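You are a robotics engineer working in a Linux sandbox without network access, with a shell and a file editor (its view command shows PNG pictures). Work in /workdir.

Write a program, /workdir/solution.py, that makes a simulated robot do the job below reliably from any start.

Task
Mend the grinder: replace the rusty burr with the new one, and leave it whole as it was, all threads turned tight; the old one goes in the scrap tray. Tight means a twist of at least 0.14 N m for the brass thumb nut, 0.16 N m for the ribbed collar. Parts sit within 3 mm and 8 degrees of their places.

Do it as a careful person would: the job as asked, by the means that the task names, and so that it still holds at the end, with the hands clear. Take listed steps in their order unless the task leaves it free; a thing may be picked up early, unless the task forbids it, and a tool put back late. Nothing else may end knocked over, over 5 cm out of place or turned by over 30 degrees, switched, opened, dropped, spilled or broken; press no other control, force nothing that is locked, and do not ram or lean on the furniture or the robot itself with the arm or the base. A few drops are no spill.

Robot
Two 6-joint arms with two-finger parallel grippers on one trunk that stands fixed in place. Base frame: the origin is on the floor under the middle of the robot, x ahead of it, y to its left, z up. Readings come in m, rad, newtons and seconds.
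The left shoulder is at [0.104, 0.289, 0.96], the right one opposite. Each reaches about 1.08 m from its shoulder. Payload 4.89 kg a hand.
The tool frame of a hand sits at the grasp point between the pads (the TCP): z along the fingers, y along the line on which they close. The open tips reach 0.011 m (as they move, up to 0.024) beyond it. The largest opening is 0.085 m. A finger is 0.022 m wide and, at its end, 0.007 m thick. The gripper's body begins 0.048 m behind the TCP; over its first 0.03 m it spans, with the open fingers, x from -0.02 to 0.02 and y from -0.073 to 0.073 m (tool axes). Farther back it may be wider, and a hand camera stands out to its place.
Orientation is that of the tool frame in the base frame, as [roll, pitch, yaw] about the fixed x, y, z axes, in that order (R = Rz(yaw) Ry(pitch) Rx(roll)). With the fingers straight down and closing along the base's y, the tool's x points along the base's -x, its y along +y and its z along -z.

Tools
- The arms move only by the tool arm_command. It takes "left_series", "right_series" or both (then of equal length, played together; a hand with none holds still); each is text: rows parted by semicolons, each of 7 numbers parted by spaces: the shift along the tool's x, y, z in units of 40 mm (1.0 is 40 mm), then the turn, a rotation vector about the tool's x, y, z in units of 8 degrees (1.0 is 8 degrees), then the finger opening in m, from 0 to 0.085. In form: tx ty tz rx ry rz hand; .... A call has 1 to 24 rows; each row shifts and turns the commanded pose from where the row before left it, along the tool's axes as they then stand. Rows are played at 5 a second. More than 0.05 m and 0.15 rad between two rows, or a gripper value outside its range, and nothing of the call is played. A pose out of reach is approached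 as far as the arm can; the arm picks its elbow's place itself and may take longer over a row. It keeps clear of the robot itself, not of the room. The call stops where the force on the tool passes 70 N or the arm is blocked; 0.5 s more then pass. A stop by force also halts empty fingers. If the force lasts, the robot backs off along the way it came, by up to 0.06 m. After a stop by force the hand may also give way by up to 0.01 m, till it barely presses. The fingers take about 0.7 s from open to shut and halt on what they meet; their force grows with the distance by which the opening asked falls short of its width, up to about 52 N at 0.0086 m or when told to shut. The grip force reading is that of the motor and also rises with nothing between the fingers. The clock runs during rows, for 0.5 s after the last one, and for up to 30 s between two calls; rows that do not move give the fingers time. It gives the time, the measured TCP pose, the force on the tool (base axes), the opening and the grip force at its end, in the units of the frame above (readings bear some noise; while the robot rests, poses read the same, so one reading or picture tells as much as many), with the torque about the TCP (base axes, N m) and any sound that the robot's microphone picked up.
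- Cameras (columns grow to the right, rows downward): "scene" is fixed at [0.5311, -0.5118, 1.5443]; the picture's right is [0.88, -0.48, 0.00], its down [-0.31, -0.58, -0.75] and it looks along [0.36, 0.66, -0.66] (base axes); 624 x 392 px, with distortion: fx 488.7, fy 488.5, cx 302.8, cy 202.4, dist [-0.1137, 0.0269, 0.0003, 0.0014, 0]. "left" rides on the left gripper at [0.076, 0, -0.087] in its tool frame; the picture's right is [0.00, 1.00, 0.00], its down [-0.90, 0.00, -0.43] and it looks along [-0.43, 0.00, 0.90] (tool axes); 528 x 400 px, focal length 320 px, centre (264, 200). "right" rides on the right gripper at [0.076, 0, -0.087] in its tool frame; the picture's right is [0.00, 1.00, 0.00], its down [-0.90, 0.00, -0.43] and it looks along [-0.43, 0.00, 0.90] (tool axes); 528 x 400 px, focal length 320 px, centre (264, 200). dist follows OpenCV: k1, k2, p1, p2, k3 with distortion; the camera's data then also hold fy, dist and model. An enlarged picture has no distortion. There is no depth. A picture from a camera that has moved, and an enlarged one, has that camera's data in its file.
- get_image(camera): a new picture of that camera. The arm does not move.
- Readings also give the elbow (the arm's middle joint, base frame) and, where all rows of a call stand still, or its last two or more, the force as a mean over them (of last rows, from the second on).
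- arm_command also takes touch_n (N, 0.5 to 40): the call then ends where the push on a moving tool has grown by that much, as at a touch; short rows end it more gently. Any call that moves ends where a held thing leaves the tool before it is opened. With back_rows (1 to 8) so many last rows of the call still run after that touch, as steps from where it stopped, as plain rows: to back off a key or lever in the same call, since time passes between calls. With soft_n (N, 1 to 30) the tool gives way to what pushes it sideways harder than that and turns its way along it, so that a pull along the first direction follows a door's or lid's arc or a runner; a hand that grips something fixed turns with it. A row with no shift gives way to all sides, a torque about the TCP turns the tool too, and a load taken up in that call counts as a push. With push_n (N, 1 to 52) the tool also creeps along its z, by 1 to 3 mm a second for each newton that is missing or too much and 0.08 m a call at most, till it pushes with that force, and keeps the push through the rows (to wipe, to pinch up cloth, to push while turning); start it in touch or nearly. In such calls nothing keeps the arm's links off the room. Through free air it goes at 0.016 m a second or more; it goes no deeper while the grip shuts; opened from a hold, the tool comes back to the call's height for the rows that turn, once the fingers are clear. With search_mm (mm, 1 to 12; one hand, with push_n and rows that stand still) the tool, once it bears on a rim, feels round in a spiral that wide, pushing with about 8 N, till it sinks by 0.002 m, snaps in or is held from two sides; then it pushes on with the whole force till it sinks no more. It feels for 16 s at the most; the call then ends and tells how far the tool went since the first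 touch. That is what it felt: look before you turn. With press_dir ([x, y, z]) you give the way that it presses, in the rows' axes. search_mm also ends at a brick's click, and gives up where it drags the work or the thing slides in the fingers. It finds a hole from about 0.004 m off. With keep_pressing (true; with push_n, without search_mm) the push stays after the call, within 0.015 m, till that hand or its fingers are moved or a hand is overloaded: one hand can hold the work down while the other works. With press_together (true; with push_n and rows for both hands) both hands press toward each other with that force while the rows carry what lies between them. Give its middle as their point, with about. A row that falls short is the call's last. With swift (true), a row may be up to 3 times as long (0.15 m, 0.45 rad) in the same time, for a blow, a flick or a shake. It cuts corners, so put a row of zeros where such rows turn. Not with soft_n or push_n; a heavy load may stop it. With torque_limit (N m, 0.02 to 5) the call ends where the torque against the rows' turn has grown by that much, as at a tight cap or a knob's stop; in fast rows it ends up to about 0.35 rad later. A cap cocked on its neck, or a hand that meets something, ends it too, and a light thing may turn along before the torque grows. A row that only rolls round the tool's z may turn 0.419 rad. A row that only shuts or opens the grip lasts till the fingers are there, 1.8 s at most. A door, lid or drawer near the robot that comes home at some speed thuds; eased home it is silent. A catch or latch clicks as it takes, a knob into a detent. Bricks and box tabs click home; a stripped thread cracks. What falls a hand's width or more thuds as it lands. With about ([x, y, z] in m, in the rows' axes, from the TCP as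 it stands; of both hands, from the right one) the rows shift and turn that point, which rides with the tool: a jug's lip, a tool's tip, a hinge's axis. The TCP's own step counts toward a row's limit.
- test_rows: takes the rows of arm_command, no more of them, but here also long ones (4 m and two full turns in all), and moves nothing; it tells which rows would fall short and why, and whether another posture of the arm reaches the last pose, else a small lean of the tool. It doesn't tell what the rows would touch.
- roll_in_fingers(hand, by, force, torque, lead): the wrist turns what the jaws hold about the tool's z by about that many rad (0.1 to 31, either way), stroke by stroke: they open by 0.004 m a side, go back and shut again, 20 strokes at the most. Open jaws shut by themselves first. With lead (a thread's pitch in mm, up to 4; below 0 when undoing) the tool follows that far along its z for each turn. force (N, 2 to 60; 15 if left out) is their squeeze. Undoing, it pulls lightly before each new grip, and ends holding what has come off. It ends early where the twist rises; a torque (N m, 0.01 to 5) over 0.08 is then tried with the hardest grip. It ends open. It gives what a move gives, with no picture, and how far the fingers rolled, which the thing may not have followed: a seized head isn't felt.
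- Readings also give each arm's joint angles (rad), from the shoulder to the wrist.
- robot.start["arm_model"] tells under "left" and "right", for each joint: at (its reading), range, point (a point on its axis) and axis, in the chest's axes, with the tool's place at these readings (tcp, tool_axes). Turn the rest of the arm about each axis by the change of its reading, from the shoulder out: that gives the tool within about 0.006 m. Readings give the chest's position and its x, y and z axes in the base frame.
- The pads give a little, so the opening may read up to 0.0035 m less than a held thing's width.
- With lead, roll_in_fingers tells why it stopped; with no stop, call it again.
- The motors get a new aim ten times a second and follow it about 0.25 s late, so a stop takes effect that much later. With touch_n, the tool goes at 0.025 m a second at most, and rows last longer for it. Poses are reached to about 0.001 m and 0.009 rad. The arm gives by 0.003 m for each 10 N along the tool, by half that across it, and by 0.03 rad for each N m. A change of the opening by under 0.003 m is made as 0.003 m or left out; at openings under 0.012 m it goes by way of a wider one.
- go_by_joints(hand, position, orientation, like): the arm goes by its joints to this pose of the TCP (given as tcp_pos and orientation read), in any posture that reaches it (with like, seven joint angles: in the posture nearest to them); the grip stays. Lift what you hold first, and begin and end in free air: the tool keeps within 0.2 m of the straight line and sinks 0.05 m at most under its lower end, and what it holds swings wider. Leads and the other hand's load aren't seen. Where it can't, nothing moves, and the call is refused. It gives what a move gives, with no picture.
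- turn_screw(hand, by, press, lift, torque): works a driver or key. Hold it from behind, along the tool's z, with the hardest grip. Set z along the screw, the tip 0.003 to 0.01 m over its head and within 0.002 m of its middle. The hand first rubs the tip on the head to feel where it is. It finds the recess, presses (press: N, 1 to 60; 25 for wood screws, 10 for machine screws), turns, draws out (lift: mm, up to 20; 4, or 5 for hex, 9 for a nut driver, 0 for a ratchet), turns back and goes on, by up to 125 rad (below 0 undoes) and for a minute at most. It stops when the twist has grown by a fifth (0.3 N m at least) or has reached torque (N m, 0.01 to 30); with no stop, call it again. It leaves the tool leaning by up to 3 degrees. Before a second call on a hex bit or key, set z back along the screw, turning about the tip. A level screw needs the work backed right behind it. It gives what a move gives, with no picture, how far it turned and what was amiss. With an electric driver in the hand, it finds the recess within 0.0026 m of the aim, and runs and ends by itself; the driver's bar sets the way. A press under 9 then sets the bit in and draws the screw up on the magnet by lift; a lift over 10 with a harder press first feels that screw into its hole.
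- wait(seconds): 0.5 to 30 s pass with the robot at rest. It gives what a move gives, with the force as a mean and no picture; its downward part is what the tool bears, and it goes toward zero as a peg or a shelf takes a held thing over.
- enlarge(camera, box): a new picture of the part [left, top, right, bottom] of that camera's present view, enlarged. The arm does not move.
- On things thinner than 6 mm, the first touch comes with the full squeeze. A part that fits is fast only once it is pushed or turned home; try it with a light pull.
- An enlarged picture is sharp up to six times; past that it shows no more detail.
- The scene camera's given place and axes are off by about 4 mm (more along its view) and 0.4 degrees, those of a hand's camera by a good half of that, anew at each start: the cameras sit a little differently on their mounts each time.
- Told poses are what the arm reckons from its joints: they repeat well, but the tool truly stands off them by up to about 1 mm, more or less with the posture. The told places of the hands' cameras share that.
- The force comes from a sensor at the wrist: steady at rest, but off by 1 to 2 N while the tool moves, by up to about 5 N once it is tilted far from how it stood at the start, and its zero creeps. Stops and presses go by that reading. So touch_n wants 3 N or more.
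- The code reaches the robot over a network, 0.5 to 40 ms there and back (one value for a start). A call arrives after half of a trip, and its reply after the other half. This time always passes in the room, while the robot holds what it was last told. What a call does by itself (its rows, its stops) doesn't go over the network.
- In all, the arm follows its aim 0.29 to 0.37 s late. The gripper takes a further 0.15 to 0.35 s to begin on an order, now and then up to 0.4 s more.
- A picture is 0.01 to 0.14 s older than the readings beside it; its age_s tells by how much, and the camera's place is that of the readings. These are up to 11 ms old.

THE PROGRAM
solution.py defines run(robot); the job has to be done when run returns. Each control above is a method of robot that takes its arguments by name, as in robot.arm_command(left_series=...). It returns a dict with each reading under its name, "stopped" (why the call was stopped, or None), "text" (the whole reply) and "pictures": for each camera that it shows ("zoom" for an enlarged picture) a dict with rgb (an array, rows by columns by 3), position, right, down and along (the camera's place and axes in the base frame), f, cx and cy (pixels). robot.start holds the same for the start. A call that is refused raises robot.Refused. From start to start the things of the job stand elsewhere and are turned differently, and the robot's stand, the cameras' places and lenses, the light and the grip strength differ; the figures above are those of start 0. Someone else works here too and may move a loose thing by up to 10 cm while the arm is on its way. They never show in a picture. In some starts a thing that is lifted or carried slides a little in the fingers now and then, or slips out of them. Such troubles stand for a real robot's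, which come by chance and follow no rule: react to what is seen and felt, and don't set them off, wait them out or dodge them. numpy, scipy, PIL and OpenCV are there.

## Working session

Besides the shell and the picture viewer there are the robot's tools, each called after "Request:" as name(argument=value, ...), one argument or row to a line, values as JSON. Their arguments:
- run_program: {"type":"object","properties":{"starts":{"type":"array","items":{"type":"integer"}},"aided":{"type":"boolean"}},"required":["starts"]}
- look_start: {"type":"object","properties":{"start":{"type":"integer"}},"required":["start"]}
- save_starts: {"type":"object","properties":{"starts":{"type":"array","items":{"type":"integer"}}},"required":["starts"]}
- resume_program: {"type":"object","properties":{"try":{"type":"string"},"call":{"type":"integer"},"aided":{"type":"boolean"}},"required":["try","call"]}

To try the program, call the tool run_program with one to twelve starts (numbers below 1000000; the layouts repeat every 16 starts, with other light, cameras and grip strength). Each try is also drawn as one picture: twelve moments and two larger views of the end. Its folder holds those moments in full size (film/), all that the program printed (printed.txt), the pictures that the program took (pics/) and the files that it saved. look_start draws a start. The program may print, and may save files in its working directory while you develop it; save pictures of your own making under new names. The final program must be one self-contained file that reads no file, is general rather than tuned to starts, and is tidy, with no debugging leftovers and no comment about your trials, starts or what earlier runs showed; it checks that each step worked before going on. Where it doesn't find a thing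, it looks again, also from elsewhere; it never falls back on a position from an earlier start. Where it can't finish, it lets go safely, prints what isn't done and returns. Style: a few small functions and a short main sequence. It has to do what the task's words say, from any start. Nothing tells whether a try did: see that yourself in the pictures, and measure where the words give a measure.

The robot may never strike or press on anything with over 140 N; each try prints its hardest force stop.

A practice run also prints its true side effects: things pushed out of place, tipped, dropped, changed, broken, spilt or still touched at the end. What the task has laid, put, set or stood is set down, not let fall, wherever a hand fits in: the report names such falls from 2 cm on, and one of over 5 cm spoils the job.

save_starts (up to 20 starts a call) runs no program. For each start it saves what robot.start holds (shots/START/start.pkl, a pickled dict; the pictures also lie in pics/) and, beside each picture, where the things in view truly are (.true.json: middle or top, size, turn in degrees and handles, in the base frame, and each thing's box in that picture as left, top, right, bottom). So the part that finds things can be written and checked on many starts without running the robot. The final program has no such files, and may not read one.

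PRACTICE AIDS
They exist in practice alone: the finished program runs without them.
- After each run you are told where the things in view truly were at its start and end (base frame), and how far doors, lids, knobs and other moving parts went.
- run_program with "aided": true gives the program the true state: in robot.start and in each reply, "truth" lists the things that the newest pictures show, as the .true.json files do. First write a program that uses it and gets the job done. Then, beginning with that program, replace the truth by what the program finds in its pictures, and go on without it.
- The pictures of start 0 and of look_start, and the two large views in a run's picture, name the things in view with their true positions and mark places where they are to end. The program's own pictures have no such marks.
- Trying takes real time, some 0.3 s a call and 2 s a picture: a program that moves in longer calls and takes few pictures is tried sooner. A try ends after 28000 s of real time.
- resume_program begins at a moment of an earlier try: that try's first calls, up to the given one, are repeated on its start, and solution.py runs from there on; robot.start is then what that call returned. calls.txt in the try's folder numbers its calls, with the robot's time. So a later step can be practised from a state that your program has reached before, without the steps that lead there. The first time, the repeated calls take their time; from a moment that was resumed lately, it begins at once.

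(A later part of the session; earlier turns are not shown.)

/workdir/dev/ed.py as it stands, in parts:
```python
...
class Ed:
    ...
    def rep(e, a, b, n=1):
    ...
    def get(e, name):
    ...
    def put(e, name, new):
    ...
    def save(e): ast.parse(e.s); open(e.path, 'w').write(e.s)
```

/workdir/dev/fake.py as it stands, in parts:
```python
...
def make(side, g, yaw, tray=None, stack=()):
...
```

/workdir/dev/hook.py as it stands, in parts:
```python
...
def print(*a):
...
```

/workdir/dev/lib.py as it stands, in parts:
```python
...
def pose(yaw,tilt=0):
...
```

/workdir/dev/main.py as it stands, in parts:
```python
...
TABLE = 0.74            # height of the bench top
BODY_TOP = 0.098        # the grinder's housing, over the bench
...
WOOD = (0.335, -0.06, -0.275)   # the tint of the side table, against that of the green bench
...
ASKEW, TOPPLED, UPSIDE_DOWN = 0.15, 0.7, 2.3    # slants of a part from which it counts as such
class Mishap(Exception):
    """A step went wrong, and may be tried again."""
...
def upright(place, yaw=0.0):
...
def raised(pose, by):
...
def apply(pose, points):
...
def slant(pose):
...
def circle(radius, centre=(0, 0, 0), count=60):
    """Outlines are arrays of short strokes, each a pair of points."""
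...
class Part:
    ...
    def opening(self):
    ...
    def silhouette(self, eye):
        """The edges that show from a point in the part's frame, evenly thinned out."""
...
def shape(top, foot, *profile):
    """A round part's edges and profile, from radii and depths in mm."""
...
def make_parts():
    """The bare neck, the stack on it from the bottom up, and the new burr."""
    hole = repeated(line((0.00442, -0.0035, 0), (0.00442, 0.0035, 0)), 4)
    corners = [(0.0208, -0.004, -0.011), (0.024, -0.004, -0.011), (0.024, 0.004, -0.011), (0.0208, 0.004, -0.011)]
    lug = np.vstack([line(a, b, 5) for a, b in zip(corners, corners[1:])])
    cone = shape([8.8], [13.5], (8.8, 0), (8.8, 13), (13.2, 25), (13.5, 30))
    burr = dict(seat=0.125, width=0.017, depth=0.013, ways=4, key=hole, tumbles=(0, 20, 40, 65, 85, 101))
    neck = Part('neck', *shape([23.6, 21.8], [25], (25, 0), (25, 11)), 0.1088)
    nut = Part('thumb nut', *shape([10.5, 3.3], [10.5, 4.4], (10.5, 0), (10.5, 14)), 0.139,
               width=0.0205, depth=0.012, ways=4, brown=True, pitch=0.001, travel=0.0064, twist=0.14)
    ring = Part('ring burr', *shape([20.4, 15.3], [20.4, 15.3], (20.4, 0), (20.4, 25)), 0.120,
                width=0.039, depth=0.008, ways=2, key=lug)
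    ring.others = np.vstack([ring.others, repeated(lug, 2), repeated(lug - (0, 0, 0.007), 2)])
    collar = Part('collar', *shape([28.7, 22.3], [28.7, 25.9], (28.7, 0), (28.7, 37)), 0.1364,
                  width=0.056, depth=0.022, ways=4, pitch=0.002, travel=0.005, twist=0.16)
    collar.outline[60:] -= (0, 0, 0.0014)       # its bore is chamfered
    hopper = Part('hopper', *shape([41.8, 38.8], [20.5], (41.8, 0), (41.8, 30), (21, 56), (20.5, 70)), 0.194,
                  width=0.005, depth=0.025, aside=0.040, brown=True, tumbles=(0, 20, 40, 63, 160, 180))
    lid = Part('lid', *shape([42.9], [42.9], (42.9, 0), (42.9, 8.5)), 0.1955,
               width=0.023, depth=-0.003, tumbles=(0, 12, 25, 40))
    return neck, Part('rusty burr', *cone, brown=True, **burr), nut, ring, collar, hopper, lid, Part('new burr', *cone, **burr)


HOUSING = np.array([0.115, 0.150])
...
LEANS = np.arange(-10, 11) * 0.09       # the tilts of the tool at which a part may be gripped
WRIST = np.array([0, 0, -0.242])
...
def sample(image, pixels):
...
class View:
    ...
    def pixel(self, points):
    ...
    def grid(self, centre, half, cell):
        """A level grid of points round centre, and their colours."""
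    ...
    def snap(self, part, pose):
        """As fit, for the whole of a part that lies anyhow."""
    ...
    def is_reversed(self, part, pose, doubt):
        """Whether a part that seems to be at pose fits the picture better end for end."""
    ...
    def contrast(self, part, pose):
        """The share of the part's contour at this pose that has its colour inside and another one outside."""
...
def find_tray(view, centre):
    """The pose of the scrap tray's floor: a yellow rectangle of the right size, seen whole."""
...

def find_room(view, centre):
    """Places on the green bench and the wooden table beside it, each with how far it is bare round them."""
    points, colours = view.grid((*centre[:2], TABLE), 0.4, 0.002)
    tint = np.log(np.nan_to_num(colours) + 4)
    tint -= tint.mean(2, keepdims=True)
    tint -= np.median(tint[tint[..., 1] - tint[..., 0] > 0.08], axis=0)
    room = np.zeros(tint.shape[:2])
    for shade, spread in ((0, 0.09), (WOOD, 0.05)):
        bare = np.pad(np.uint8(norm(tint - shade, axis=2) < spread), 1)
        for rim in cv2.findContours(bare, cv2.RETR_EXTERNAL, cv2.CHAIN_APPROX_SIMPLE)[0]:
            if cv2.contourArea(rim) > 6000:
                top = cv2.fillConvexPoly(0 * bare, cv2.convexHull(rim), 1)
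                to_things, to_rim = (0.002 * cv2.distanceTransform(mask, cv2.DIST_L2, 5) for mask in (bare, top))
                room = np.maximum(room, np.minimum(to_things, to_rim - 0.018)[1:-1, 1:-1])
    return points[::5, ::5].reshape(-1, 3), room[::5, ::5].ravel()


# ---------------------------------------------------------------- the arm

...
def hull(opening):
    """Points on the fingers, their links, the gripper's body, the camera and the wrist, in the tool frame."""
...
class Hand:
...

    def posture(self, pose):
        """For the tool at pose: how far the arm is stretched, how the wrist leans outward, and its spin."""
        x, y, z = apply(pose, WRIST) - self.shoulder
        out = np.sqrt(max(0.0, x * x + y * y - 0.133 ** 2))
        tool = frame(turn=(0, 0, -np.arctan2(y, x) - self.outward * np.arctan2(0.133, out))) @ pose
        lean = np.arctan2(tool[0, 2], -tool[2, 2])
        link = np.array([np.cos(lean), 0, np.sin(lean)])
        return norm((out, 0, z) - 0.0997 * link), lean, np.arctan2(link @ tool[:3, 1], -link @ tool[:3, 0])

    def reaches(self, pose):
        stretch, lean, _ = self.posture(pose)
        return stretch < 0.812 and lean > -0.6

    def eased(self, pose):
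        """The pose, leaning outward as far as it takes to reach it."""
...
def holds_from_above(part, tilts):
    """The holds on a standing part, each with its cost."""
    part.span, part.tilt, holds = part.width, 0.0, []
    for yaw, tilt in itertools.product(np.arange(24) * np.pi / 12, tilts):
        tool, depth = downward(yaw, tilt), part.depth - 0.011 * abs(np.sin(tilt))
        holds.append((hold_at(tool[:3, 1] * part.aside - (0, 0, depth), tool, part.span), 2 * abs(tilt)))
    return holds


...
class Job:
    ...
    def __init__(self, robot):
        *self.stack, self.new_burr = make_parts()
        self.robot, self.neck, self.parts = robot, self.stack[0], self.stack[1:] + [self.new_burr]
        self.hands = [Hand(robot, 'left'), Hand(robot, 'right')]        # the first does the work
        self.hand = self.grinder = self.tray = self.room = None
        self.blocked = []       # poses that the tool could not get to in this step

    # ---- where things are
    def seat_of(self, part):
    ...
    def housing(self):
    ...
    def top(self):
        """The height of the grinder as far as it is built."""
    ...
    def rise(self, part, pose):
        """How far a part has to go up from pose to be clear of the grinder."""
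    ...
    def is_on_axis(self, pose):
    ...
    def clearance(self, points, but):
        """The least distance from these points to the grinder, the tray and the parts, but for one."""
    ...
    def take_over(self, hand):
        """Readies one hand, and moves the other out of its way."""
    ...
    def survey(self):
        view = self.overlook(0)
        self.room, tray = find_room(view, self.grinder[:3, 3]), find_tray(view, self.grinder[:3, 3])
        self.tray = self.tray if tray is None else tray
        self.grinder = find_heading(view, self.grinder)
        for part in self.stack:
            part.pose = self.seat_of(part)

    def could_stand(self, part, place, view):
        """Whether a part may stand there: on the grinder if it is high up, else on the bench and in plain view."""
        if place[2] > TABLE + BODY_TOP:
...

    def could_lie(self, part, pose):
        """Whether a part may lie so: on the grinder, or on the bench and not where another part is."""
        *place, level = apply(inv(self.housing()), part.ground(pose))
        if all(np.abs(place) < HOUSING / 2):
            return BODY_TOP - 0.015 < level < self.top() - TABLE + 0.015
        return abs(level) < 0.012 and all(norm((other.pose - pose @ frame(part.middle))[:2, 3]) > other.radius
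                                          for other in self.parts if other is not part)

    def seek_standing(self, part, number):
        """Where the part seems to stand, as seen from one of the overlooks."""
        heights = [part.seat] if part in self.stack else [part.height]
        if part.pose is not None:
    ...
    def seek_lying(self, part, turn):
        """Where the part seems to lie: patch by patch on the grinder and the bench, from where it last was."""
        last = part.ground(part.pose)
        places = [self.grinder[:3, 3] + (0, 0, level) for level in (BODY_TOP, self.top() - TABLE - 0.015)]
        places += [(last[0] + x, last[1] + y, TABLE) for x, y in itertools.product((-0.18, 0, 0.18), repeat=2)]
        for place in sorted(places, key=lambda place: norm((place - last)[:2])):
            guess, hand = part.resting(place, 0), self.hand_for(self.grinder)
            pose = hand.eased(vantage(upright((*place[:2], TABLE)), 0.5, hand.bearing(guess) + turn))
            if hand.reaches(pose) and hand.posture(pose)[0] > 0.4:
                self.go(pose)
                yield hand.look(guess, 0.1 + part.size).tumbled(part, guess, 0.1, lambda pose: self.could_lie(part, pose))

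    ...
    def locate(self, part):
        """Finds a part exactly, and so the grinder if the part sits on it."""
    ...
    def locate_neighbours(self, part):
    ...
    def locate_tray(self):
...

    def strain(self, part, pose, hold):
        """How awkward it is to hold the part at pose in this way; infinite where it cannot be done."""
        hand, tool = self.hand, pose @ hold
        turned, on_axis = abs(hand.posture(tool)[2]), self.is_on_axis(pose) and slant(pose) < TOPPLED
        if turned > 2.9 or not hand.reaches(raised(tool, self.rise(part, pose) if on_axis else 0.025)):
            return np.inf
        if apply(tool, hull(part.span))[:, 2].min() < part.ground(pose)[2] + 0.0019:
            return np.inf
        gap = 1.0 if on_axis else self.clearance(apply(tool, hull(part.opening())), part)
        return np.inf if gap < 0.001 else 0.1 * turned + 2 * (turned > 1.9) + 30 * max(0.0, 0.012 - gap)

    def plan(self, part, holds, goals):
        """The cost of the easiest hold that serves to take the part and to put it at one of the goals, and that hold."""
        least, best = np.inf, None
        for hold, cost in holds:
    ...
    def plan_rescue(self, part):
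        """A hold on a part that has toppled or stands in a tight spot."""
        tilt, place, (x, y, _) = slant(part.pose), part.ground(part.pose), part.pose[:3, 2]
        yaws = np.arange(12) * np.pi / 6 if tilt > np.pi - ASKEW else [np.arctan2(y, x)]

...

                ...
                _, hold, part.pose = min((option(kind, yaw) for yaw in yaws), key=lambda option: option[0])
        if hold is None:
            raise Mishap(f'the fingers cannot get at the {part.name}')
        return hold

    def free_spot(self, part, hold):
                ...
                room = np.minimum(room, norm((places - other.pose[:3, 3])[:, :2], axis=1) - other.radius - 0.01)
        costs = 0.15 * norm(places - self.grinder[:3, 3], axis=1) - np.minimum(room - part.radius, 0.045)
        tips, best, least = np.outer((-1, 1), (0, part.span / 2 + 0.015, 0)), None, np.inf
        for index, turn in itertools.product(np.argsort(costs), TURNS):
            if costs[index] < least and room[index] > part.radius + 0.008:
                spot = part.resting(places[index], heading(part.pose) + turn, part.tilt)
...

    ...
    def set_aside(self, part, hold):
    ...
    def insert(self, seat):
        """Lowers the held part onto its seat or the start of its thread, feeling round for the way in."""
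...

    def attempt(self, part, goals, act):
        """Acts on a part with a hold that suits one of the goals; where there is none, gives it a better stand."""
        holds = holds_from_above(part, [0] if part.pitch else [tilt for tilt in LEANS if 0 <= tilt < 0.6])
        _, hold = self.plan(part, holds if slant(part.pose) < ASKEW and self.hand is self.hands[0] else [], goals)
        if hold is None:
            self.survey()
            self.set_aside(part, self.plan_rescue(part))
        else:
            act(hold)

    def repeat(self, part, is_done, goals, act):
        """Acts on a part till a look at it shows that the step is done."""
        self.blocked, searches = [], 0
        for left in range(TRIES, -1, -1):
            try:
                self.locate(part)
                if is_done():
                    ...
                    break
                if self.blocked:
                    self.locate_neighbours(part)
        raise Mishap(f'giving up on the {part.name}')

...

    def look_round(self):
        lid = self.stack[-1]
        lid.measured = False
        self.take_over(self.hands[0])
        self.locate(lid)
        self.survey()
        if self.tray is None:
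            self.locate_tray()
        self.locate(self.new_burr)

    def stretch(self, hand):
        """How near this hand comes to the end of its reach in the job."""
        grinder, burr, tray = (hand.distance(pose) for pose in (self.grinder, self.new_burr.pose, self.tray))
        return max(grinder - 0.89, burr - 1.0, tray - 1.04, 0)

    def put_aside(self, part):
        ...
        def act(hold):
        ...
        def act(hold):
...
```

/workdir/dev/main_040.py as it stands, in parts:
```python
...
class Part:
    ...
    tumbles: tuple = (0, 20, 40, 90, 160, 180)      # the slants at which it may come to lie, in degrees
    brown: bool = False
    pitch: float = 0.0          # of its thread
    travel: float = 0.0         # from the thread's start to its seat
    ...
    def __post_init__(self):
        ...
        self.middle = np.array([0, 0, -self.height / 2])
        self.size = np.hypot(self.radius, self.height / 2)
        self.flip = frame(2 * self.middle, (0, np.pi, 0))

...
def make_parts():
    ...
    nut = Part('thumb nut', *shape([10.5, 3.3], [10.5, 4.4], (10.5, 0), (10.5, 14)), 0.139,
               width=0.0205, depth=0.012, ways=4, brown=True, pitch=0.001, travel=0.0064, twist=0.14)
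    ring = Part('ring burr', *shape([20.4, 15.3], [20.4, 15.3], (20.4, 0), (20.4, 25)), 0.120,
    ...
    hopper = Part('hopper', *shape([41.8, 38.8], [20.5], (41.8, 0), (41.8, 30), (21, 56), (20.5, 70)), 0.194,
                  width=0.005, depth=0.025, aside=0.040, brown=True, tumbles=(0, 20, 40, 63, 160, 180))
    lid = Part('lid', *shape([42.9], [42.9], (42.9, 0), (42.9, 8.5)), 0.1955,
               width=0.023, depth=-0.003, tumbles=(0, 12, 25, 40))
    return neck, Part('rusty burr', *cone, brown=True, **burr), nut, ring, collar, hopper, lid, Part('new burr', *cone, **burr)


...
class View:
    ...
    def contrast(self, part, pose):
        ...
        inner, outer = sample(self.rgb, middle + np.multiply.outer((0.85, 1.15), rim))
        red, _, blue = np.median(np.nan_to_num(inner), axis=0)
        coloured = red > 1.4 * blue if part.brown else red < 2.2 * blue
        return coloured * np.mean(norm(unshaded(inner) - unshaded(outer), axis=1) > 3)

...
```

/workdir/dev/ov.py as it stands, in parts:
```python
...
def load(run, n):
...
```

```bash
cd /workdir; cat > dev/e50.py <<'E'
import sys; sys.path.insert(0, 'dev')
from ed import Ed
e = Ed()
e.rep("tumbles=(0, 20, 40, 65, 85, 101))", "tumbles=(0, 20, 40, 65, 85, 101, 180))")
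e.put('find_room', '''
def find_room(view, centre):
    """Places on the green bench and the wooden table, each with how far it is bare round it (-1: covered)."""
    points, colours = view.grid((*centre[:2], TABLE), 0.4, 0.002)
    tint = np.log(np.nan_to_num(colours) + 4)
    tint -= tint.mean(2, keepdims=True)
    tint -= np.median(tint[tint[..., 1] - tint[..., 0] > 0.08], axis=0)
    room, inside = np.zeros(tint.shape[:2]), False
    for shade, spread in ((0, 0.09), (WOOD, 0.05)):
        bare = np.pad(np.uint8(norm(tint - shade, axis=2) < spread), 1)
        for rim in cv2.findContours(bare, cv2.RETR_EXTERNAL, cv2.CHAIN_APPROX_SIMPLE)[0]:
            if cv2.contourArea(rim) > 6000:
                masks = bare, cv2.fillConvexPoly(0 * bare, cv2.convexHull(rim), 1)
                to_things, to_rim = (0.002 * cv2.distanceTransform(mask, cv2.DIST_L2, 5)[1:-1, 1:-1] for mask in masks)
                room, inside = np.maximum(room, np.minimum(to_things, to_rim - 0.018)), inside | (to_rim > 0.019)
    room[inside & (room == 0)] = -1
    return points[::5, ::5].reshape(-1, 3), room[::5, ::5].ravel()
''')
e.put('Hand.posture', '''
    def posture(self, pose):
        """For the tool at pose: the forearm's end from the shoulder, how the wrist leans outward, and its spin."""
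        x, y, z = apply(pose, WRIST) - self.shoulder
        out = np.sqrt(max(0.0, x * x + y * y - 0.133 ** 2))
        plane = upright((0, 0, 0), np.arctan2(y, x) + self.outward * np.arctan2(0.133, out))
        tool = plane.T @ pose
        lean = np.arctan2(tool[0, 2], -tool[2, 2])
        link = np.array([np.cos(lean), 0, np.sin(lean)])
        return apply(plane, (out, 0, z) - 0.0997 * link), lean, np.arctan2(link @ tool[:3, 1], -link @ tool[:3, 0])
''')
e.put('Hand.reaches', '''
    def reaches(self, pose):
        forearm, lean, _ = self.posture(pose)
        return norm(forearm) < 0.812 and lean > -0.6
''')
e.rep("hand.posture(pose)[0] > 0.4:", "norm(hand.posture(pose)[0]) > 0.4:")
e.put('Job.strain', '''
    def strain(self, part, pose, hold):
        """How awkward it is to hold the part at pose in this way; infinite where it cannot be done."""
        hand, tool, on_axis = self.hand, pose @ hold, self.is_on_axis(pose) and slant(pose) < TOPPLED
        forearm, _, spin = hand.posture(tool)
        forearm += hand.shoulder
        if abs(spin) > 2.9 or not hand.reaches(raised(tool, self.rise(part, pose) if on_axis else 0.025)):
            return np.inf
        if apply(tool, hull(part.span))[:, 2].min() < part.ground(pose)[2] + 0.0019 or forearm[2] < TABLE + 0.09:
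            return np.inf
        gap = 1.0 if on_axis else min(self.clearance(apply(tool, hull(part.opening())), part),
                                      self.clearance(forearm[None], part) - 0.07)
        return np.inf if gap < 0.001 else 0.1 * abs(spin) + 2 * (abs(spin) > 1.9) + 30 * max(0.0, 0.012 - gap)
''')
e.rep("""        self.hand = self.grinder = self.tray = self.room = None
""", """        self.hand = self.grinder = self.tray = self.room = None
        self.clutter = []       # places on the bench that other things cover
""")
e.rep("""        for part in self.stack:
            part.pose = self.seat_of(part)

    def could_stand""", """        for part in self.stack:
            part.pose = self.seat_of(part)
        return view

    def could_stand""")
e.put('Job.could_lie', '''
    def could_lie(self, part, pose):
        """Whether a part may lie so: on the grinder, or on the bench and not where another thing is."""
        ground = part.ground(pose)
        *place, level = apply(inv(self.housing()), ground)
        if all(np.abs(place) < HOUSING / 2):
            return BODY_TOP - 0.015 < level < self.top() - TABLE + 0.015
        covered = norm((np.reshape(self.clutter, (-1, 3)) - ground)[:, :2], axis=1) < 0.015
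        return abs(level) < 0.012 and covered.sum() < 5 and all(
            norm((other.pose[:3, 3] - ground)[:2]) > other.radius for other in self.parts if other is not part)
''')
e.put('Job.look_round', '''
    def look_round(self):
        lid = self.stack[-1]
        lid.measured = False
        self.take_over(self.hands[0])
        self.locate(lid)
        view = self.survey()
        if self.tray is None:
            self.locate_tray()
        self.locate(self.new_burr)
        places, room = self.room
        past_fingers = view.pixel(places)[:, 1] < 1.2 * view.centre[1]
        self.clutter = [place for place in places[(room < 0) & past_fingers]
                        if self.clearance(np.linspace(place, view.camera[:3, 3], 30), None) > 0.02]
''')
e.rep("""        costs = 0.15 * norm(places - self.grinder[:3, 3], axis=1) - np.minimum(room - part.radius, 0.045)
""", """        costs = 0.15 * norm(places - self.grinder[:3, 3], axis=1) - np.minimum(room - part.radius, 0.045)
        if part.tilt > TOPPLED:     # it is to be taken up again with a leaning hand
            costs += 0.5 * (norm(places - self.hand.shoulder, axis=1) - 0.82).clip(0) - 0.5 * room.clip(0, 0.12)
""")
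e.rep('''        if hold is None:
            raise Mishap(f'the fingers cannot get at the {part.name}')
        return hold
''', '''        return hold
''')
e.rep('"""A hold on a part that has toppled or stands in a tight spot."""', '"""A hold on a part that has toppled or stands in a tight spot, if there is one."""')
e.put('Job.locate_neighbours', '''
    def neighbours(self, part, within):
        """The loose parts near this one, the nearest first."""
        gaps = {other: norm((other.pose - part.pose)[:2, 3]) - other.radius
                for other in self.parts if other is not part and other not in self.stack}
        return [other for other in sorted(gaps, key=gaps.get) if gaps[other] < within]
''')
e.rep('''                if self.blocked:
                    self.locate_neighbours(part)
''', '''                for other in self.neighbours(part, 0.17) if self.blocked else ():
                    self.locate(other)
''')
e.put('Job.attempt', '''
    def attempt(self, part, goals, act):
        """Acts on a part with a hold that suits one of the goals; where there is none, makes for one."""
        holds = holds_from_above(part, [0] if part.pitch else [tilt for tilt in LEANS if 0 <= tilt < 0.6])
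        _, hold = self.plan(part, holds if slant(part.pose) < ASKEW and self.hand is self.hands[0] else [], goals)
        if hold is not None:
            return act(hold)
        for thing in [part] + self.neighbours(part, 0.1):
            if thing is not part:
                self.locate(thing)
            self.survey()
            hold = self.plan_rescue(thing)
            if hold is not None:
                return self.set_aside(thing, hold)
        raise Mishap(f'the fingers cannot get at the {part.name}')
''')
e.save()
E
python3 dev/e50.py; grep -n "tumbles\[-1\]" dev/main.py; cat dev/ov.py | head -40
```

```text
378:        if slant(pose @ part.flip) < np.radians(part.tumbles[-1] + 10) and self.is_reversed(part, pose, 0.1):
"""overlay fits: python3 dev/ov.py out.png run:call ..."""
import sys, pickle, glob, numpy as np, cv2
sys.path.insert(0, 'dev')
from main import *
from PIL import Image
def load(run, n):
    run = glob.glob(f'runs/{run}')[0]
    vs = pickle.load(open(run + '/views.pkl', 'rb')); k = [v['n'] for v in vs].index(n); v = vs[k]
    f = [x for x in sorted(glob.glob(f'{run}/pics/*.png'), key=lambda x: int(x.split('/')[-1].split('_')[0])) if '/000_' not in x and 'scene' not in x]
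    f = f[len(f) - len(vs):][k:]
    rgb = np.array(Image.open(f[0]).convert('RGB'))
    return View(dict(rgb=rgb, f=v['f'], cx=v['c'][0], cy=v['c'][1]), v['camera']), rgb, v
def draw(rgb, view, outline, pose, col=(255, 0, 255)):
    for x, y in view.pixel(apply(pose, outline[:, 0])):
        cv2.circle(rgb, (int((x - .5) * 16), int((y - .5) * 16)), 14, col, -1, cv2.LINE_AA, 4)
if __name__ == '__main__':
    parts = {p.name: p for p in make_parts()}
    ims = []
    for a in sys.argv[2:]:
        run, n = a.split(':'); view, rgb, v = load(run, int(n)); rgb = rgb.copy()
        for name, guess, fit, share, ok in v.get('shows', [])[-1:]:
            draw(rgb, view, parts[name].outline, fit)
        ims.append(cv2.resize(rgb, (624, 472)))
    while len(ims) % 2: ims.append(0 * ims[0])
    Image.fromarray(np.vstack([np.hstack(ims[k:k + 2]) for k in range(0, len(ims), 2)])).save(sys.argv[1])
```

```bash
cd /workdir; python3 - <<'E'
import sys; sys.path.insert(0, 'dev')
from ed import Ed
e = Ed()
e.rep("if slant(pose @ part.flip) < np.radians(part.tumbles[-1] + 10) and self.is_reversed(part, pose, 0.1):",
      "if abs(slant(pose @ part.flip) - np.radians(part.tumbles)).min() < 0.2 and self.is_reversed(part, pose, 0.1):")
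e.save()
E
time python3 dev/t23.py there '039_*' '040_*' 2>&1 | cut -c1-170 | tail -30
```

```text
WRONG 039_start1 315 new burr 0.1 101 ('80 share 0.56 c 0.75', array([827. , 116.3, 755.8]))
MISS 039_start1 361 new burr 0.1 101 False
MISS 039_start1 402 new burr 0.015 101 False
MISS 039_start1 444 new burr 0.1 101 False
MISS 039_start7 345 hopper 0.1 168 False
MISS 039_start7 382 hopper 0.1 168 False
MISS 039_start7 417 hopper 0.1 168 False
MISS 039_start7 454 hopper 0.1 168 False
MISS 039_start7 530 hopper 0.1 168 False
MISS 039_start7 540 hopper 0.1 168 False
MISS 039_start7 567 hopper 0.1 168 False
MISS 039_start7 577 hopper 0.1 168 False
MISS 039_start7 602 hopper 0.1 168 False
MISS 039_start7 612 hopper 0.1 168 False
MISS 039_start7 639 hopper 0.1 168 False
MISS 039_start7 729 hopper 0.1 168 False
MISS 039_start7 962 hopper 0.1 168 False
MISS 040_start6 267 new burr 0.1 101 False
MISS 040_start6 273 new burr 0.1 101 False
MISS 040_start6 304 new burr 0.1 101 False
MISS 040_start8 81 hopper 0.015 63 False
MISS 040_start8 158 collar 0.015 90 False
{'hit': 58, 'MISS': 21, 'WRONG': 1, 'FALSE': 0, 'none': 0}
real	1m56.520s
user	2m25.104s
sys	0m0.633s
```

```bash
cd /workdir; cat > dev/t25.py <<'E'
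"""clutter memory overlays"""
import sys, glob, pickle; sys.path.insert(0, 'dev')
from main import *
from ov import load
from fake import make
from PIL import Image
ims = []
for run in sorted(glob.glob('runs/026_*'))[:9]:
    vs = pickle.load(open(run + '/views.pkl', 'rb'))
    v = [v for v in vs if v['by'] == 'overlook'][1]
    view, rgb, v = load(run[5:], v['n']); rgb = rgb.copy()
    T = {t['name']: t for w in vs[:12] for t in w['truth'] or []}
    job = make('left', T['hopper lid']['centre'][:2], T['coffee grinder']['yaw'], stack=('rusty burr', 'thumb nut', 'ring burr', 'collar', 'hopper', 'lid'))
    job.tray = find_tray(view, job.grinder[:3, 3]); job.new_burr.pose = upright((*T['new burr']['centre'][:2], 0.77))
    places, room = find_room(view, job.grinder[:3, 3])
    past = view.pixel(places)[:, 1] < 1.2 * view.centre[1]
    cl = [p for p in places[(room < 0) & past] if job.clearance(np.linspace(p, view.camera[:3, 3], 30), None) > 0.02]
    for x, y in view.pixel(np.reshape(cl, (-1, 3))): cv2.circle(rgb, (int(x), int(y)), 1, (255, 0, 255), -1)
    ims.append(cv2.resize(rgb, (462, 350), interpolation=cv2.INTER_AREA))
Image.fromarray(np.vstack([np.hstack(ims[k:k + 3]) for k in range(0, 9, 3)])).save('dev/o.png')
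E
python3 dev/t25.py
```

```text
(no output)
```

View /workdir/dev/o.png

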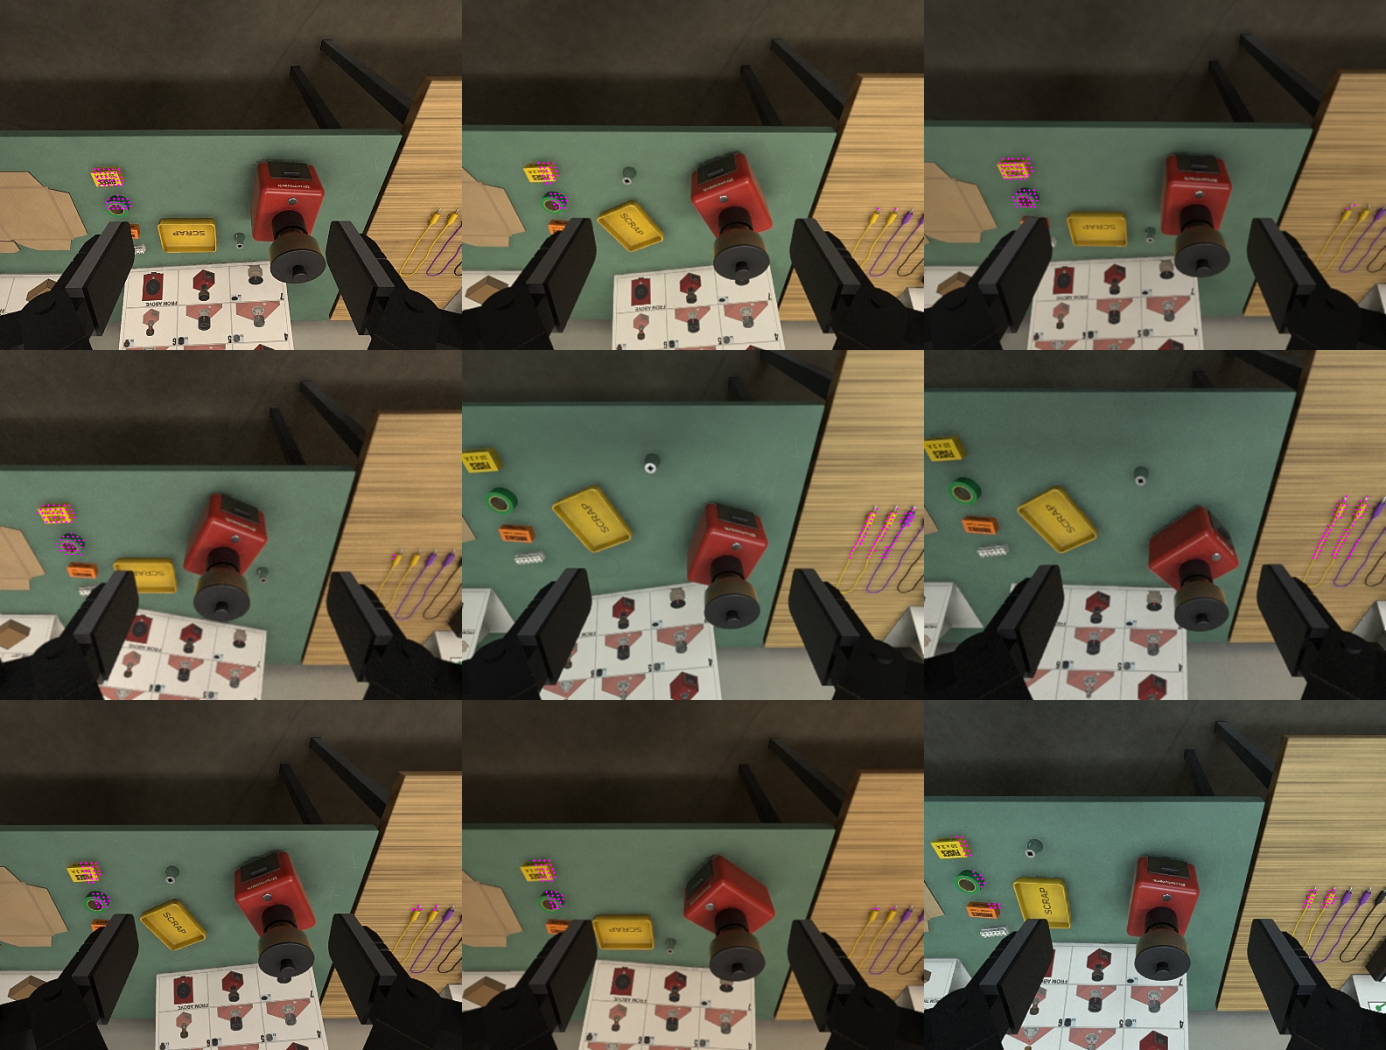

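```bash
cd /workdir; cat > dev/t26.py <<'E'
"""inner colours of recorded tumbled results, true and false"""
import sys, glob, pickle; sys.path.insert(0, 'dev')
from main import *
from ov import load
np.set_printoptions(precision=2, suppress=True)
N = {'thumb nut': 'brass thumb nut', 'collar': 'ribbed collar', 'hopper': 'bean hopper', 'lid': 'hopper lid'}
parts = {p.name: p for p in make_parts()}; res = {}
for run in sorted(glob.glob('runs/03[4-9]_*') + glob.glob('runs/040_*')):
    last = {}
    try: vs = pickle.load(open(run + '/views.pkl', 'rb'))
    except Exception: continue
    for v in vs:
        last.update({t['name']: t for t in v['truth'] or []})
        if 'tumbled' not in v or v['tumbled'][3] is None: continue
        name, guess, spread, pose = v['tumbled']; part = parts[name]
        t = last.get(N.get(name, name))
        ok = t is not None and norm((apply(pose, part.middle) - t['centre'])[:2]) < 0.012
        try: view, rgb, _ = load(run[5:], v['n'])
        except Exception: continue
        middle, outline = view.pixel(apply(pose, part.middle)), part.silhouette(apply(inv(pose), view.camera[:3, 3]))
        rays = view.pixel(apply(pose, outline[:, 0])) - middle
        sectors = np.round(np.arctan2(*rays.T) * 12 / np.pi) % 24
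        rim = np.array([max(rays[sectors == sector], key=norm) for sector in np.unique(sectors)])
        inner = sample(view.rgb, middle + np.multiply.outer((0.85, 1.15), rim))[0]
        c = np.median(np.nan_to_num(inner), axis=0)
        res.setdefault((name, ok), []).append((c[0] / c[2], c[1] / c[0], c.max(), view.contrast(part, pose), view.snap(part, pose)[1]))
        if not ok: print('  false', run[5:], v['n'], name, spread, apply(pose, part.middle), np.array(res[name, ok][-1]))
for k, r in sorted(res.items()):
    r = np.array(r)
    if k[1]: print(k, len(r), 'r/b', np.percentile(r[:, 0], (0, 50, 100)), 'g/r', np.percentile(r[:, 1], (0, 50, 100)), 'max', np.percentile(r[:, 2], (0, 50, 100)))
E
python3 dev/t26.py | awk '!/false/ || ($NF+0)>0' | cut -c1-160 | grep -v "0\.   *0\.[0-9]*\]" | tail -50
```

```text
  false 039_start0 1119 lid 0.1 [0.92 0.19 0.9 ] [ 2.02  0.77 48.33  1.    0.55]
  false 039_start0 1138 lid 0.1 [1.12 0.36 0.78] [ 1.78  0.86 33.73  1.    0.78]
  false 039_start0 1154 lid 0.1 [0.92 0.21 0.9 ] [ 2.18  0.78 50.45  1.    0.73]
  false 039_start0 1179 lid 0.1 [1.15 0.39 0.78] [ 1.99  0.83 36.1   0.88  0.83]
  false 039_start0 1193 lid 0.1 [0.91 0.18 0.9 ] [ 2.    0.76 41.44  1.    0.75]
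  false 039_start0 1199 lid 0.1 [0.91 0.18 0.9 ] [ 2.11  0.75 35.43  1.    0.73]
  false 039_start0 1224 lid 0.1 [1.13 0.37 0.78] [ 1.45  1.02 32.43  1.    0.85]
  false 039_start1 217 new burr 0.1 [ 0.71 -0.13  0.75] [  2.08   0.89 169.96   0.83   0.57]
  false 039_start1 270 new burr 0.1 [ 0.79 -0.14  0.76] [ 1.16  1.03 44.72  1.    0.52]
  false 039_start1 421 new burr 0.1 [ 1.07 -0.03  0.76] [  1.27   0.87 116.48   0.79   0.52]
  false 039_start1 450 new burr 0.1 [ 0.8  -0.14  0.76] [ 1.1   1.14 50.55  0.92  0.57]
  false 039_start1 453 new burr 0.015 [ 0.79 -0.14  0.76] [ 1.27  1.19 25.54  0.83  0.64]
  false 039_start1 465 new burr 0.015 [ 0.79 -0.14  0.76] [ 1.2   1.29 25.59  0.83  0.67]
  false 039_start1 477 new burr 0.015 [ 0.79 -0.16  0.76] [ 0.96  1.69 34.39  0.88  0.69]
  false 039_start1 488 new burr 0.015 [ 0.79 -0.16  0.76] [ 1.01  1.68 28.06  0.79  0.63]
  false 039_start1 499 new burr 0.015 [ 0.79 -0.16  0.76] [ 1.05  1.38 25.89  0.71  0.65]
  false 039_start1 510 new burr 0.015 [ 0.79 -0.16  0.76] [ 1.09  1.57 27.07  0.75  0.65]
  false 039_start1 523 new burr 0.015 [ 0.79 -0.17  0.76] [ 1.06  1.48 30.    0.75  0.64]
  false 039_start3 189 hopper 0.1 [0.61 0.04 0.91] [  2.69   0.42 120.41   0.88   0.49]
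  false 039_start3 802 hopper 0.1 [0.6  0.03 0.91] [  3.6    0.34 100.39   1.     0.51]
  false 039_start3 960 hopper 0.1 [0.6  0.03 0.91] [  3.61   0.34 100.63   1.     0.56]
  false 039_start3 1043 hopper 0.1 [0.62 0.02 0.89] [  3.02   0.4  123.11   0.92   0.51]
  false 039_start3 1121 hopper 0.1 [0.6  0.03 0.91] [  3.43   0.35 110.98   0.96   0.54]
  false 039_start3 1275 hopper 0.1 [0.61 0.03 0.91] [  3.42   0.35 108.07   0.96   0.52]
  false 039_start3 1279 hopper 0.015 [0.6  0.03 0.91] [ 2.89  0.41 91.33  0.96  0.47]
  false 039_start7 335 hopper 0.1 [0.77 0.26 0.93] [  3.21   0.37 144.22   0.92   0.47]
  false 039_start7 458 hopper 0.1 [0.71 0.02 0.78] [  6.34   0.75 136.29   0.83   0.56]
  false 039_start7 501 hopper 0.015 [0.79 0.25 0.9 ] [  2.84   0.43 108.02   0.92   0.54]
  false 039_start7 886 hopper 0.1 [ 0.7  -0.02  0.78] [  3.92   0.81 183.77   0.83   0.51]
  false 039_start7 1111 hopper 0.1 [0.71 0.03 0.78] [  2.77   0.8  129.47   0.79   0.47]
  false 039_start7 1289 hopper 0.015 [0.8  0.26 0.9 ] [  2.71   0.44 119.07   0.88   0.44]
  false 040_start1 328 ring burr 0.1 [0.57 0.28 0.76] [ 1.28  0.95 16.34  0.79  0.53]
  false 040_start2 220 thumb nut 0.1 [ 0.89 -0.05  0.75] [ 2.86  0.44 94.68  0.75  0.58]
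  false 040_start5 268 rusty burr 0.1 [ 0.88 -0.23  0.76] [  4.97   0.52 191.95   0.92   0.61]
  false 040_start5 328 rusty burr 0.1 [ 1.04 -0.12  0.76] [  1.63   0.7  112.75   0.67   0.62]
  false 040_start5 338 rusty burr 0.1 [ 0.88 -0.26  0.75] [  5.16   0.53 211.83   0.83   0.57]
  false 040_start5 406 rusty burr 0.1 [ 0.88 -0.26  0.75] [  5.31   0.51 207.24   0.83   0.62]
  false 040_start5 411 rusty burr 0.015 [ 0.88 -0.26  0.75] [  7.94   0.5  152.34   1.     0.62]
  false 040_start5 435 rusty burr 0.015 [ 0.88 -0.26  0.75] [  7.77   0.49 153.86   0.96   0.59]
  false 040_start5 446 rusty burr 0.015 [ 0.88 -0.26  0.75] [  8.16   0.48 135.98   0.96   0.61]
  false 040_start5 459 rusty burr 0.015 [ 0.88 -0.26  0.75] [  7.81   0.49 148.69   1.     0.59]
  false 040_start5 470 rusty burr 0.015 [ 0.88 -0.26  0.75] [  7.83   0.49 152.83   0.96   0.63]
  false 040_start5 483 rusty burr 0.015 [ 0.87 -0.26  0.75] [  7.52   0.49 160.04   0.96   0.63]
  false 040_start5 496 rusty burr 0.015 [ 0.87 -0.26  0.76] [  6.21   0.49 139.32   0.83   0.64]
  false 040_start5 510 rusty burr 0.015 [ 0.88 -0.26  0.75] [  7.4    0.49 146.7    1.     0.59]
('collar', np.True_) 15 r/b [1.05 1.29 1.6 ] g/r [0.83 0.9  1.12] max [15.87 29.94 57.98]
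('hopper', np.True_) 4 r/b [1.75 1.91 2.28] g/r [0.73 0.79 0.84] max [35.35 62.13 79.7 ]
('new burr', np.True_) 29 r/b [0.99 1.15 1.49] g/r [0.87 1.08 1.2 ] max [ 44.21  69.31 132.83]
('rusty burr', np.True_) 4 r/b [2.38 2.64 3.46] g/r [0.55 0.58 0.62] max [45.07 67.15 91.44]
('thumb nut', np.True_) 27 r/b [ 2.7   4.99 10.22] g/r [0.61 0.72 0.98] max [ 55.94  90.05 207.96]
```

```bash
cd /workdir; cat > dev/t27.py <<'E'
"""inner colours of standing parts in close views"""
import sys, glob, pickle; sys.path.insert(0, 'dev')
from main import *
from ov import load
np.set_printoptions(precision=2, suppress=True)
parts = {p.name: p for p in make_parts()}; res = {}
for run in sorted(glob.glob('runs/02[3-6]_*')):
    try: vs = pickle.load(open(run + '/views.pkl', 'rb'))
    except Exception: continue
    for v in vs:
        if not v.get('shows') or not v['shows'][-1][4] or v['by'] not in ('inspect', 'locate', '<genexpr>'): continue
        name, guess, pose, share, ok = v['shows'][-1]; part = parts[name]
        if pose[2, 3] > TABLE + part.height + 0.01 and name != 'lid': continue
        try: view, rgb, _ = load(run[5:], v['n'])
        except Exception: continue
        middle, outline = view.pixel(apply(pose, part.middle)), part.silhouette(apply(inv(pose), view.camera[:3, 3]))
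        rays = view.pixel(apply(pose, outline[:, 0])) - middle
        sectors = np.round(np.arctan2(*rays.T) * 12 / np.pi) % 24
        rim = np.array([max(rays[sectors == sector], key=norm) for sector in np.unique(sectors)])
        inner = sample(view.rgb, middle + np.multiply.outer((0.85, 1.15), rim))[0]
        c = np.nanmedian(inner, axis=0)
        res.setdefault(name, []).append((c[0] / c[2], c[1] / c[0], c.max()))
for k, r in sorted(res.items()):
    r = np.array(r); q = (0, 5, 50, 95, 100)
    print(k, len(r), 'r/b', np.percentile(r[:, 0], q), 'g/r', np.percentile(r[:, 1], q), 'max', np.percentile(r[:, 2], (0, 50, 100)))
E
python3 dev/t27.py
```

```text
(no output)
```

```bash
cd /workdir; python3 - <<'E'
import pickle, collections
vs = pickle.load(open(__import__('glob').glob('runs/026_*')[0] + '/views.pkl', 'rb'))
print(collections.Counter((v['by'], bool(v.get('shows'))) for v in vs)); print([v.get('shows') for v in vs if v.get('shows')][0][0][3:])
E
sed -i "s/ or v\['by'\] not in ('inspect', 'locate', '<genexpr>')/ or v['f'] \/ norm(v['shows'][-1][2][:3, 3] - v['camera'][:3, 3]) < 2500/" dev/t27.py; python3 dev/t27.py
```

```text
Counter({('go_and_see', True): 34, ('check_hold', False): 12, ('overlook', False): 9, ('sightings', True): 6, ('locate_tray', False): 3, ('act', False): 2})
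(np.float64(0.9083333333333333), True)
collar 24 r/b [0.84 0.86 1.24 1.65 1.7 ] g/r [0.77 0.81 0.91 1.1  1.11] max [26.03 39.41 55.49]
hopper 24 r/b [1.57 1.6  1.89 2.32 2.43] g/r [0.72 0.75 0.82 0.92 0.93] max [27.97 34.63 53.28]
lid 60 r/b [0.9  0.92 1.12 1.23 1.24] g/r [0.89 0.89 0.95 1.07 1.08] max [26.15 41.03 56.59]
new burr 38 r/b [0.81 0.85 1.03 1.12 1.18] g/r [1.08 1.14 1.22 1.36 1.39] max [43.   55.87 93.9 ]
ring burr 26 r/b [0.9  0.93 1.07 1.21 1.25] g/r [0.92 0.93 0.99 1.08 1.09] max [ 64.19  90.95 134.49]
rusty burr 24 r/b [2.29 2.41 2.89 3.85 4.49] g/r [0.49 0.51 0.58 0.63 0.65] max [35.16 49.39 79.6 ]
thumb nut 24 r/b [3.8  3.89 5.14 6.45 6.74] g/r [0.7  0.7  0.75 0.81 0.82] max [ 79.46 120.75 214.1 ]
```

```bash
cd /workdir; cat > dev/e51.py <<'E'
import sys; sys.path.insert(0, 'dev')
from ed import Ed
e, old = Ed(), Ed('dev/main_040.py')
for n in ('find_room', 'Job.survey', 'Job.could_lie', 'Job.look_round'): e.put(n, old.get(n))
e.rep("        self.clutter = []       # places on the bench that other things cover\n", "")
e.rep("    brown: bool = False\n", "    hues: tuple = ((0.6, 0.68), (1.9, 1.5))     # the least and the most of its red to its blue, and its green to its red\n")
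e.rep("width=0.0205, depth=0.012, ways=4, brown=True, pitch", "width=0.0205, depth=0.012, ways=4, hues=((2, 0.54), (20, 1.1)), pitch")
e.rep("aside=0.040, brown=True, tumbles", "aside=0.040, hues=((1.4, 0.62), (2.7, 1.05)), tumbles")
e.rep("""    return neck, Part('rusty burr', *cone, brown=True, **burr), nut, ring, collar, hopper, lid, Part('new burr', *cone, **burr)
""", """    old_burr = Part('rusty burr', *cone, hues=((1.7, 0.46), (4.8, 0.75)), **burr)
    return neck, old_burr, nut, ring, collar, hopper, lid, Part('new burr', *cone, **burr)
""")
e.rep("""        self.size = np.hypot(self.radius, self.height / 2)
""", """        self.size, self.brown = np.hypot(self.radius, self.height / 2), self.hues[0][0] > 1
""")
e.rep("""        red, _, blue = np.median(np.nan_to_num(inner), axis=0)
        coloured = red > 1.4 * blue if part.brown else red < 2.2 * blue
        return coloured * np.mean(""", """        red, green, blue = np.median(np.nan_to_num(inner), axis=0) + 0.1
        hue = np.array([red / blue, green / red])
        return all(hue == hue.clip(*part.hues)) * np.mean(""")
e.save()
E
python3 dev/e51.py; python3 dev/t23.py old '039_*' '040_*' 2>&1 | cut -c1-150 | tail -42
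```

```text
FALSE 039_start1 217 new burr 0.1 101 ('33 share 0.55 c 1.00', array([ 795.8, -143.1,  759.9]))
FALSE 039_start1 270 new burr 0.1 101 ('34 share 0.55 c 1.00', array([ 794.9, -144.7,  760. ]))
WRONG 039_start1 315 new burr 0.1 101 ('80 share 0.56 c 0.75', array([827. , 116.3, 755.8]))
MISS 039_start1 361 new burr 0.1 101 False
MISS 039_start1 402 new burr 0.015 101 False
MISS 039_start1 444 new burr 0.1 101 False
FALSE 039_start1 450 new burr 0.1 101 ('47 share 0.49 c 0.83', array([ 946.8, -144.3,  760.1]))
FALSE 039_start1 453 new burr 0.015 101 ('176 share 0.64 c 0.83', array([ 793.6, -143.1,  755.6]))
FALSE 039_start1 523 new burr 0.015 101 ('180 share 0.64 c 0.75', array([ 793.6, -167.8,  755. ]))
MISS 039_start7 345 hopper 0.1 168 False
MISS 039_start7 382 hopper 0.1 168 False
MISS 039_start7 417 hopper 0.1 168 False
MISS 039_start7 454 hopper 0.1 168 False
MISS 039_start7 530 hopper 0.1 168 False
MISS 039_start7 540 hopper 0.1 168 False
MISS 039_start7 567 hopper 0.1 168 False
MISS 039_start7 577 hopper 0.1 168 False
MISS 039_start7 602 hopper 0.1 168 False
MISS 039_start7 612 hopper 0.1 168 False
MISS 039_start7 639 hopper 0.1 168 False
MISS 039_start7 729 hopper 0.1 168 False
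MISS 039_start7 962 hopper 0.1 168 False
FALSE 040_start5 296 rusty burr 0.1 180 ('100 share 0.50 c 0.83', array([1063.6,    0.4,  751.4]))
FALSE 040_start5 328 rusty burr 0.1 180 ('56 share 0.62 c 0.00', array([1035.4, -122.4,  759.5]))
FALSE 040_start5 338 rusty burr 0.1 180 ('98 share 0.50 c 0.83', array([ 864.8, -230. ,  751.8]))
FALSE 040_start5 342 rusty burr 0.015 180 ('73 share 0.67 c 1.00', array([ 869.8, -264.2,  757.3]))
FALSE 040_start5 406 rusty burr 0.1 180 ('64 share 0.67 c 0.88', array([ 867.8, -230.7,  758.7]))
MISS 040_start6 267 new burr 0.1 101 False
MISS 040_start6 273 new burr 0.1 101 False
MISS 040_start6 304 new burr 0.1 101 False
MISS 040_start8 81 hopper 0.015 63 False
MISS 040_start8 158 collar 0.015 90 False
{'hit': 58, 'MISS': 21, 'WRONG': 1, 'FALSE': 10, 'none': 56}
```

```bash
cd /workdir; cp dev/main.py dev/main_041.py; cat dev/main.py dev/hook.py > solution.py; python3 -c "import solution"
```

```text
(no output)
```

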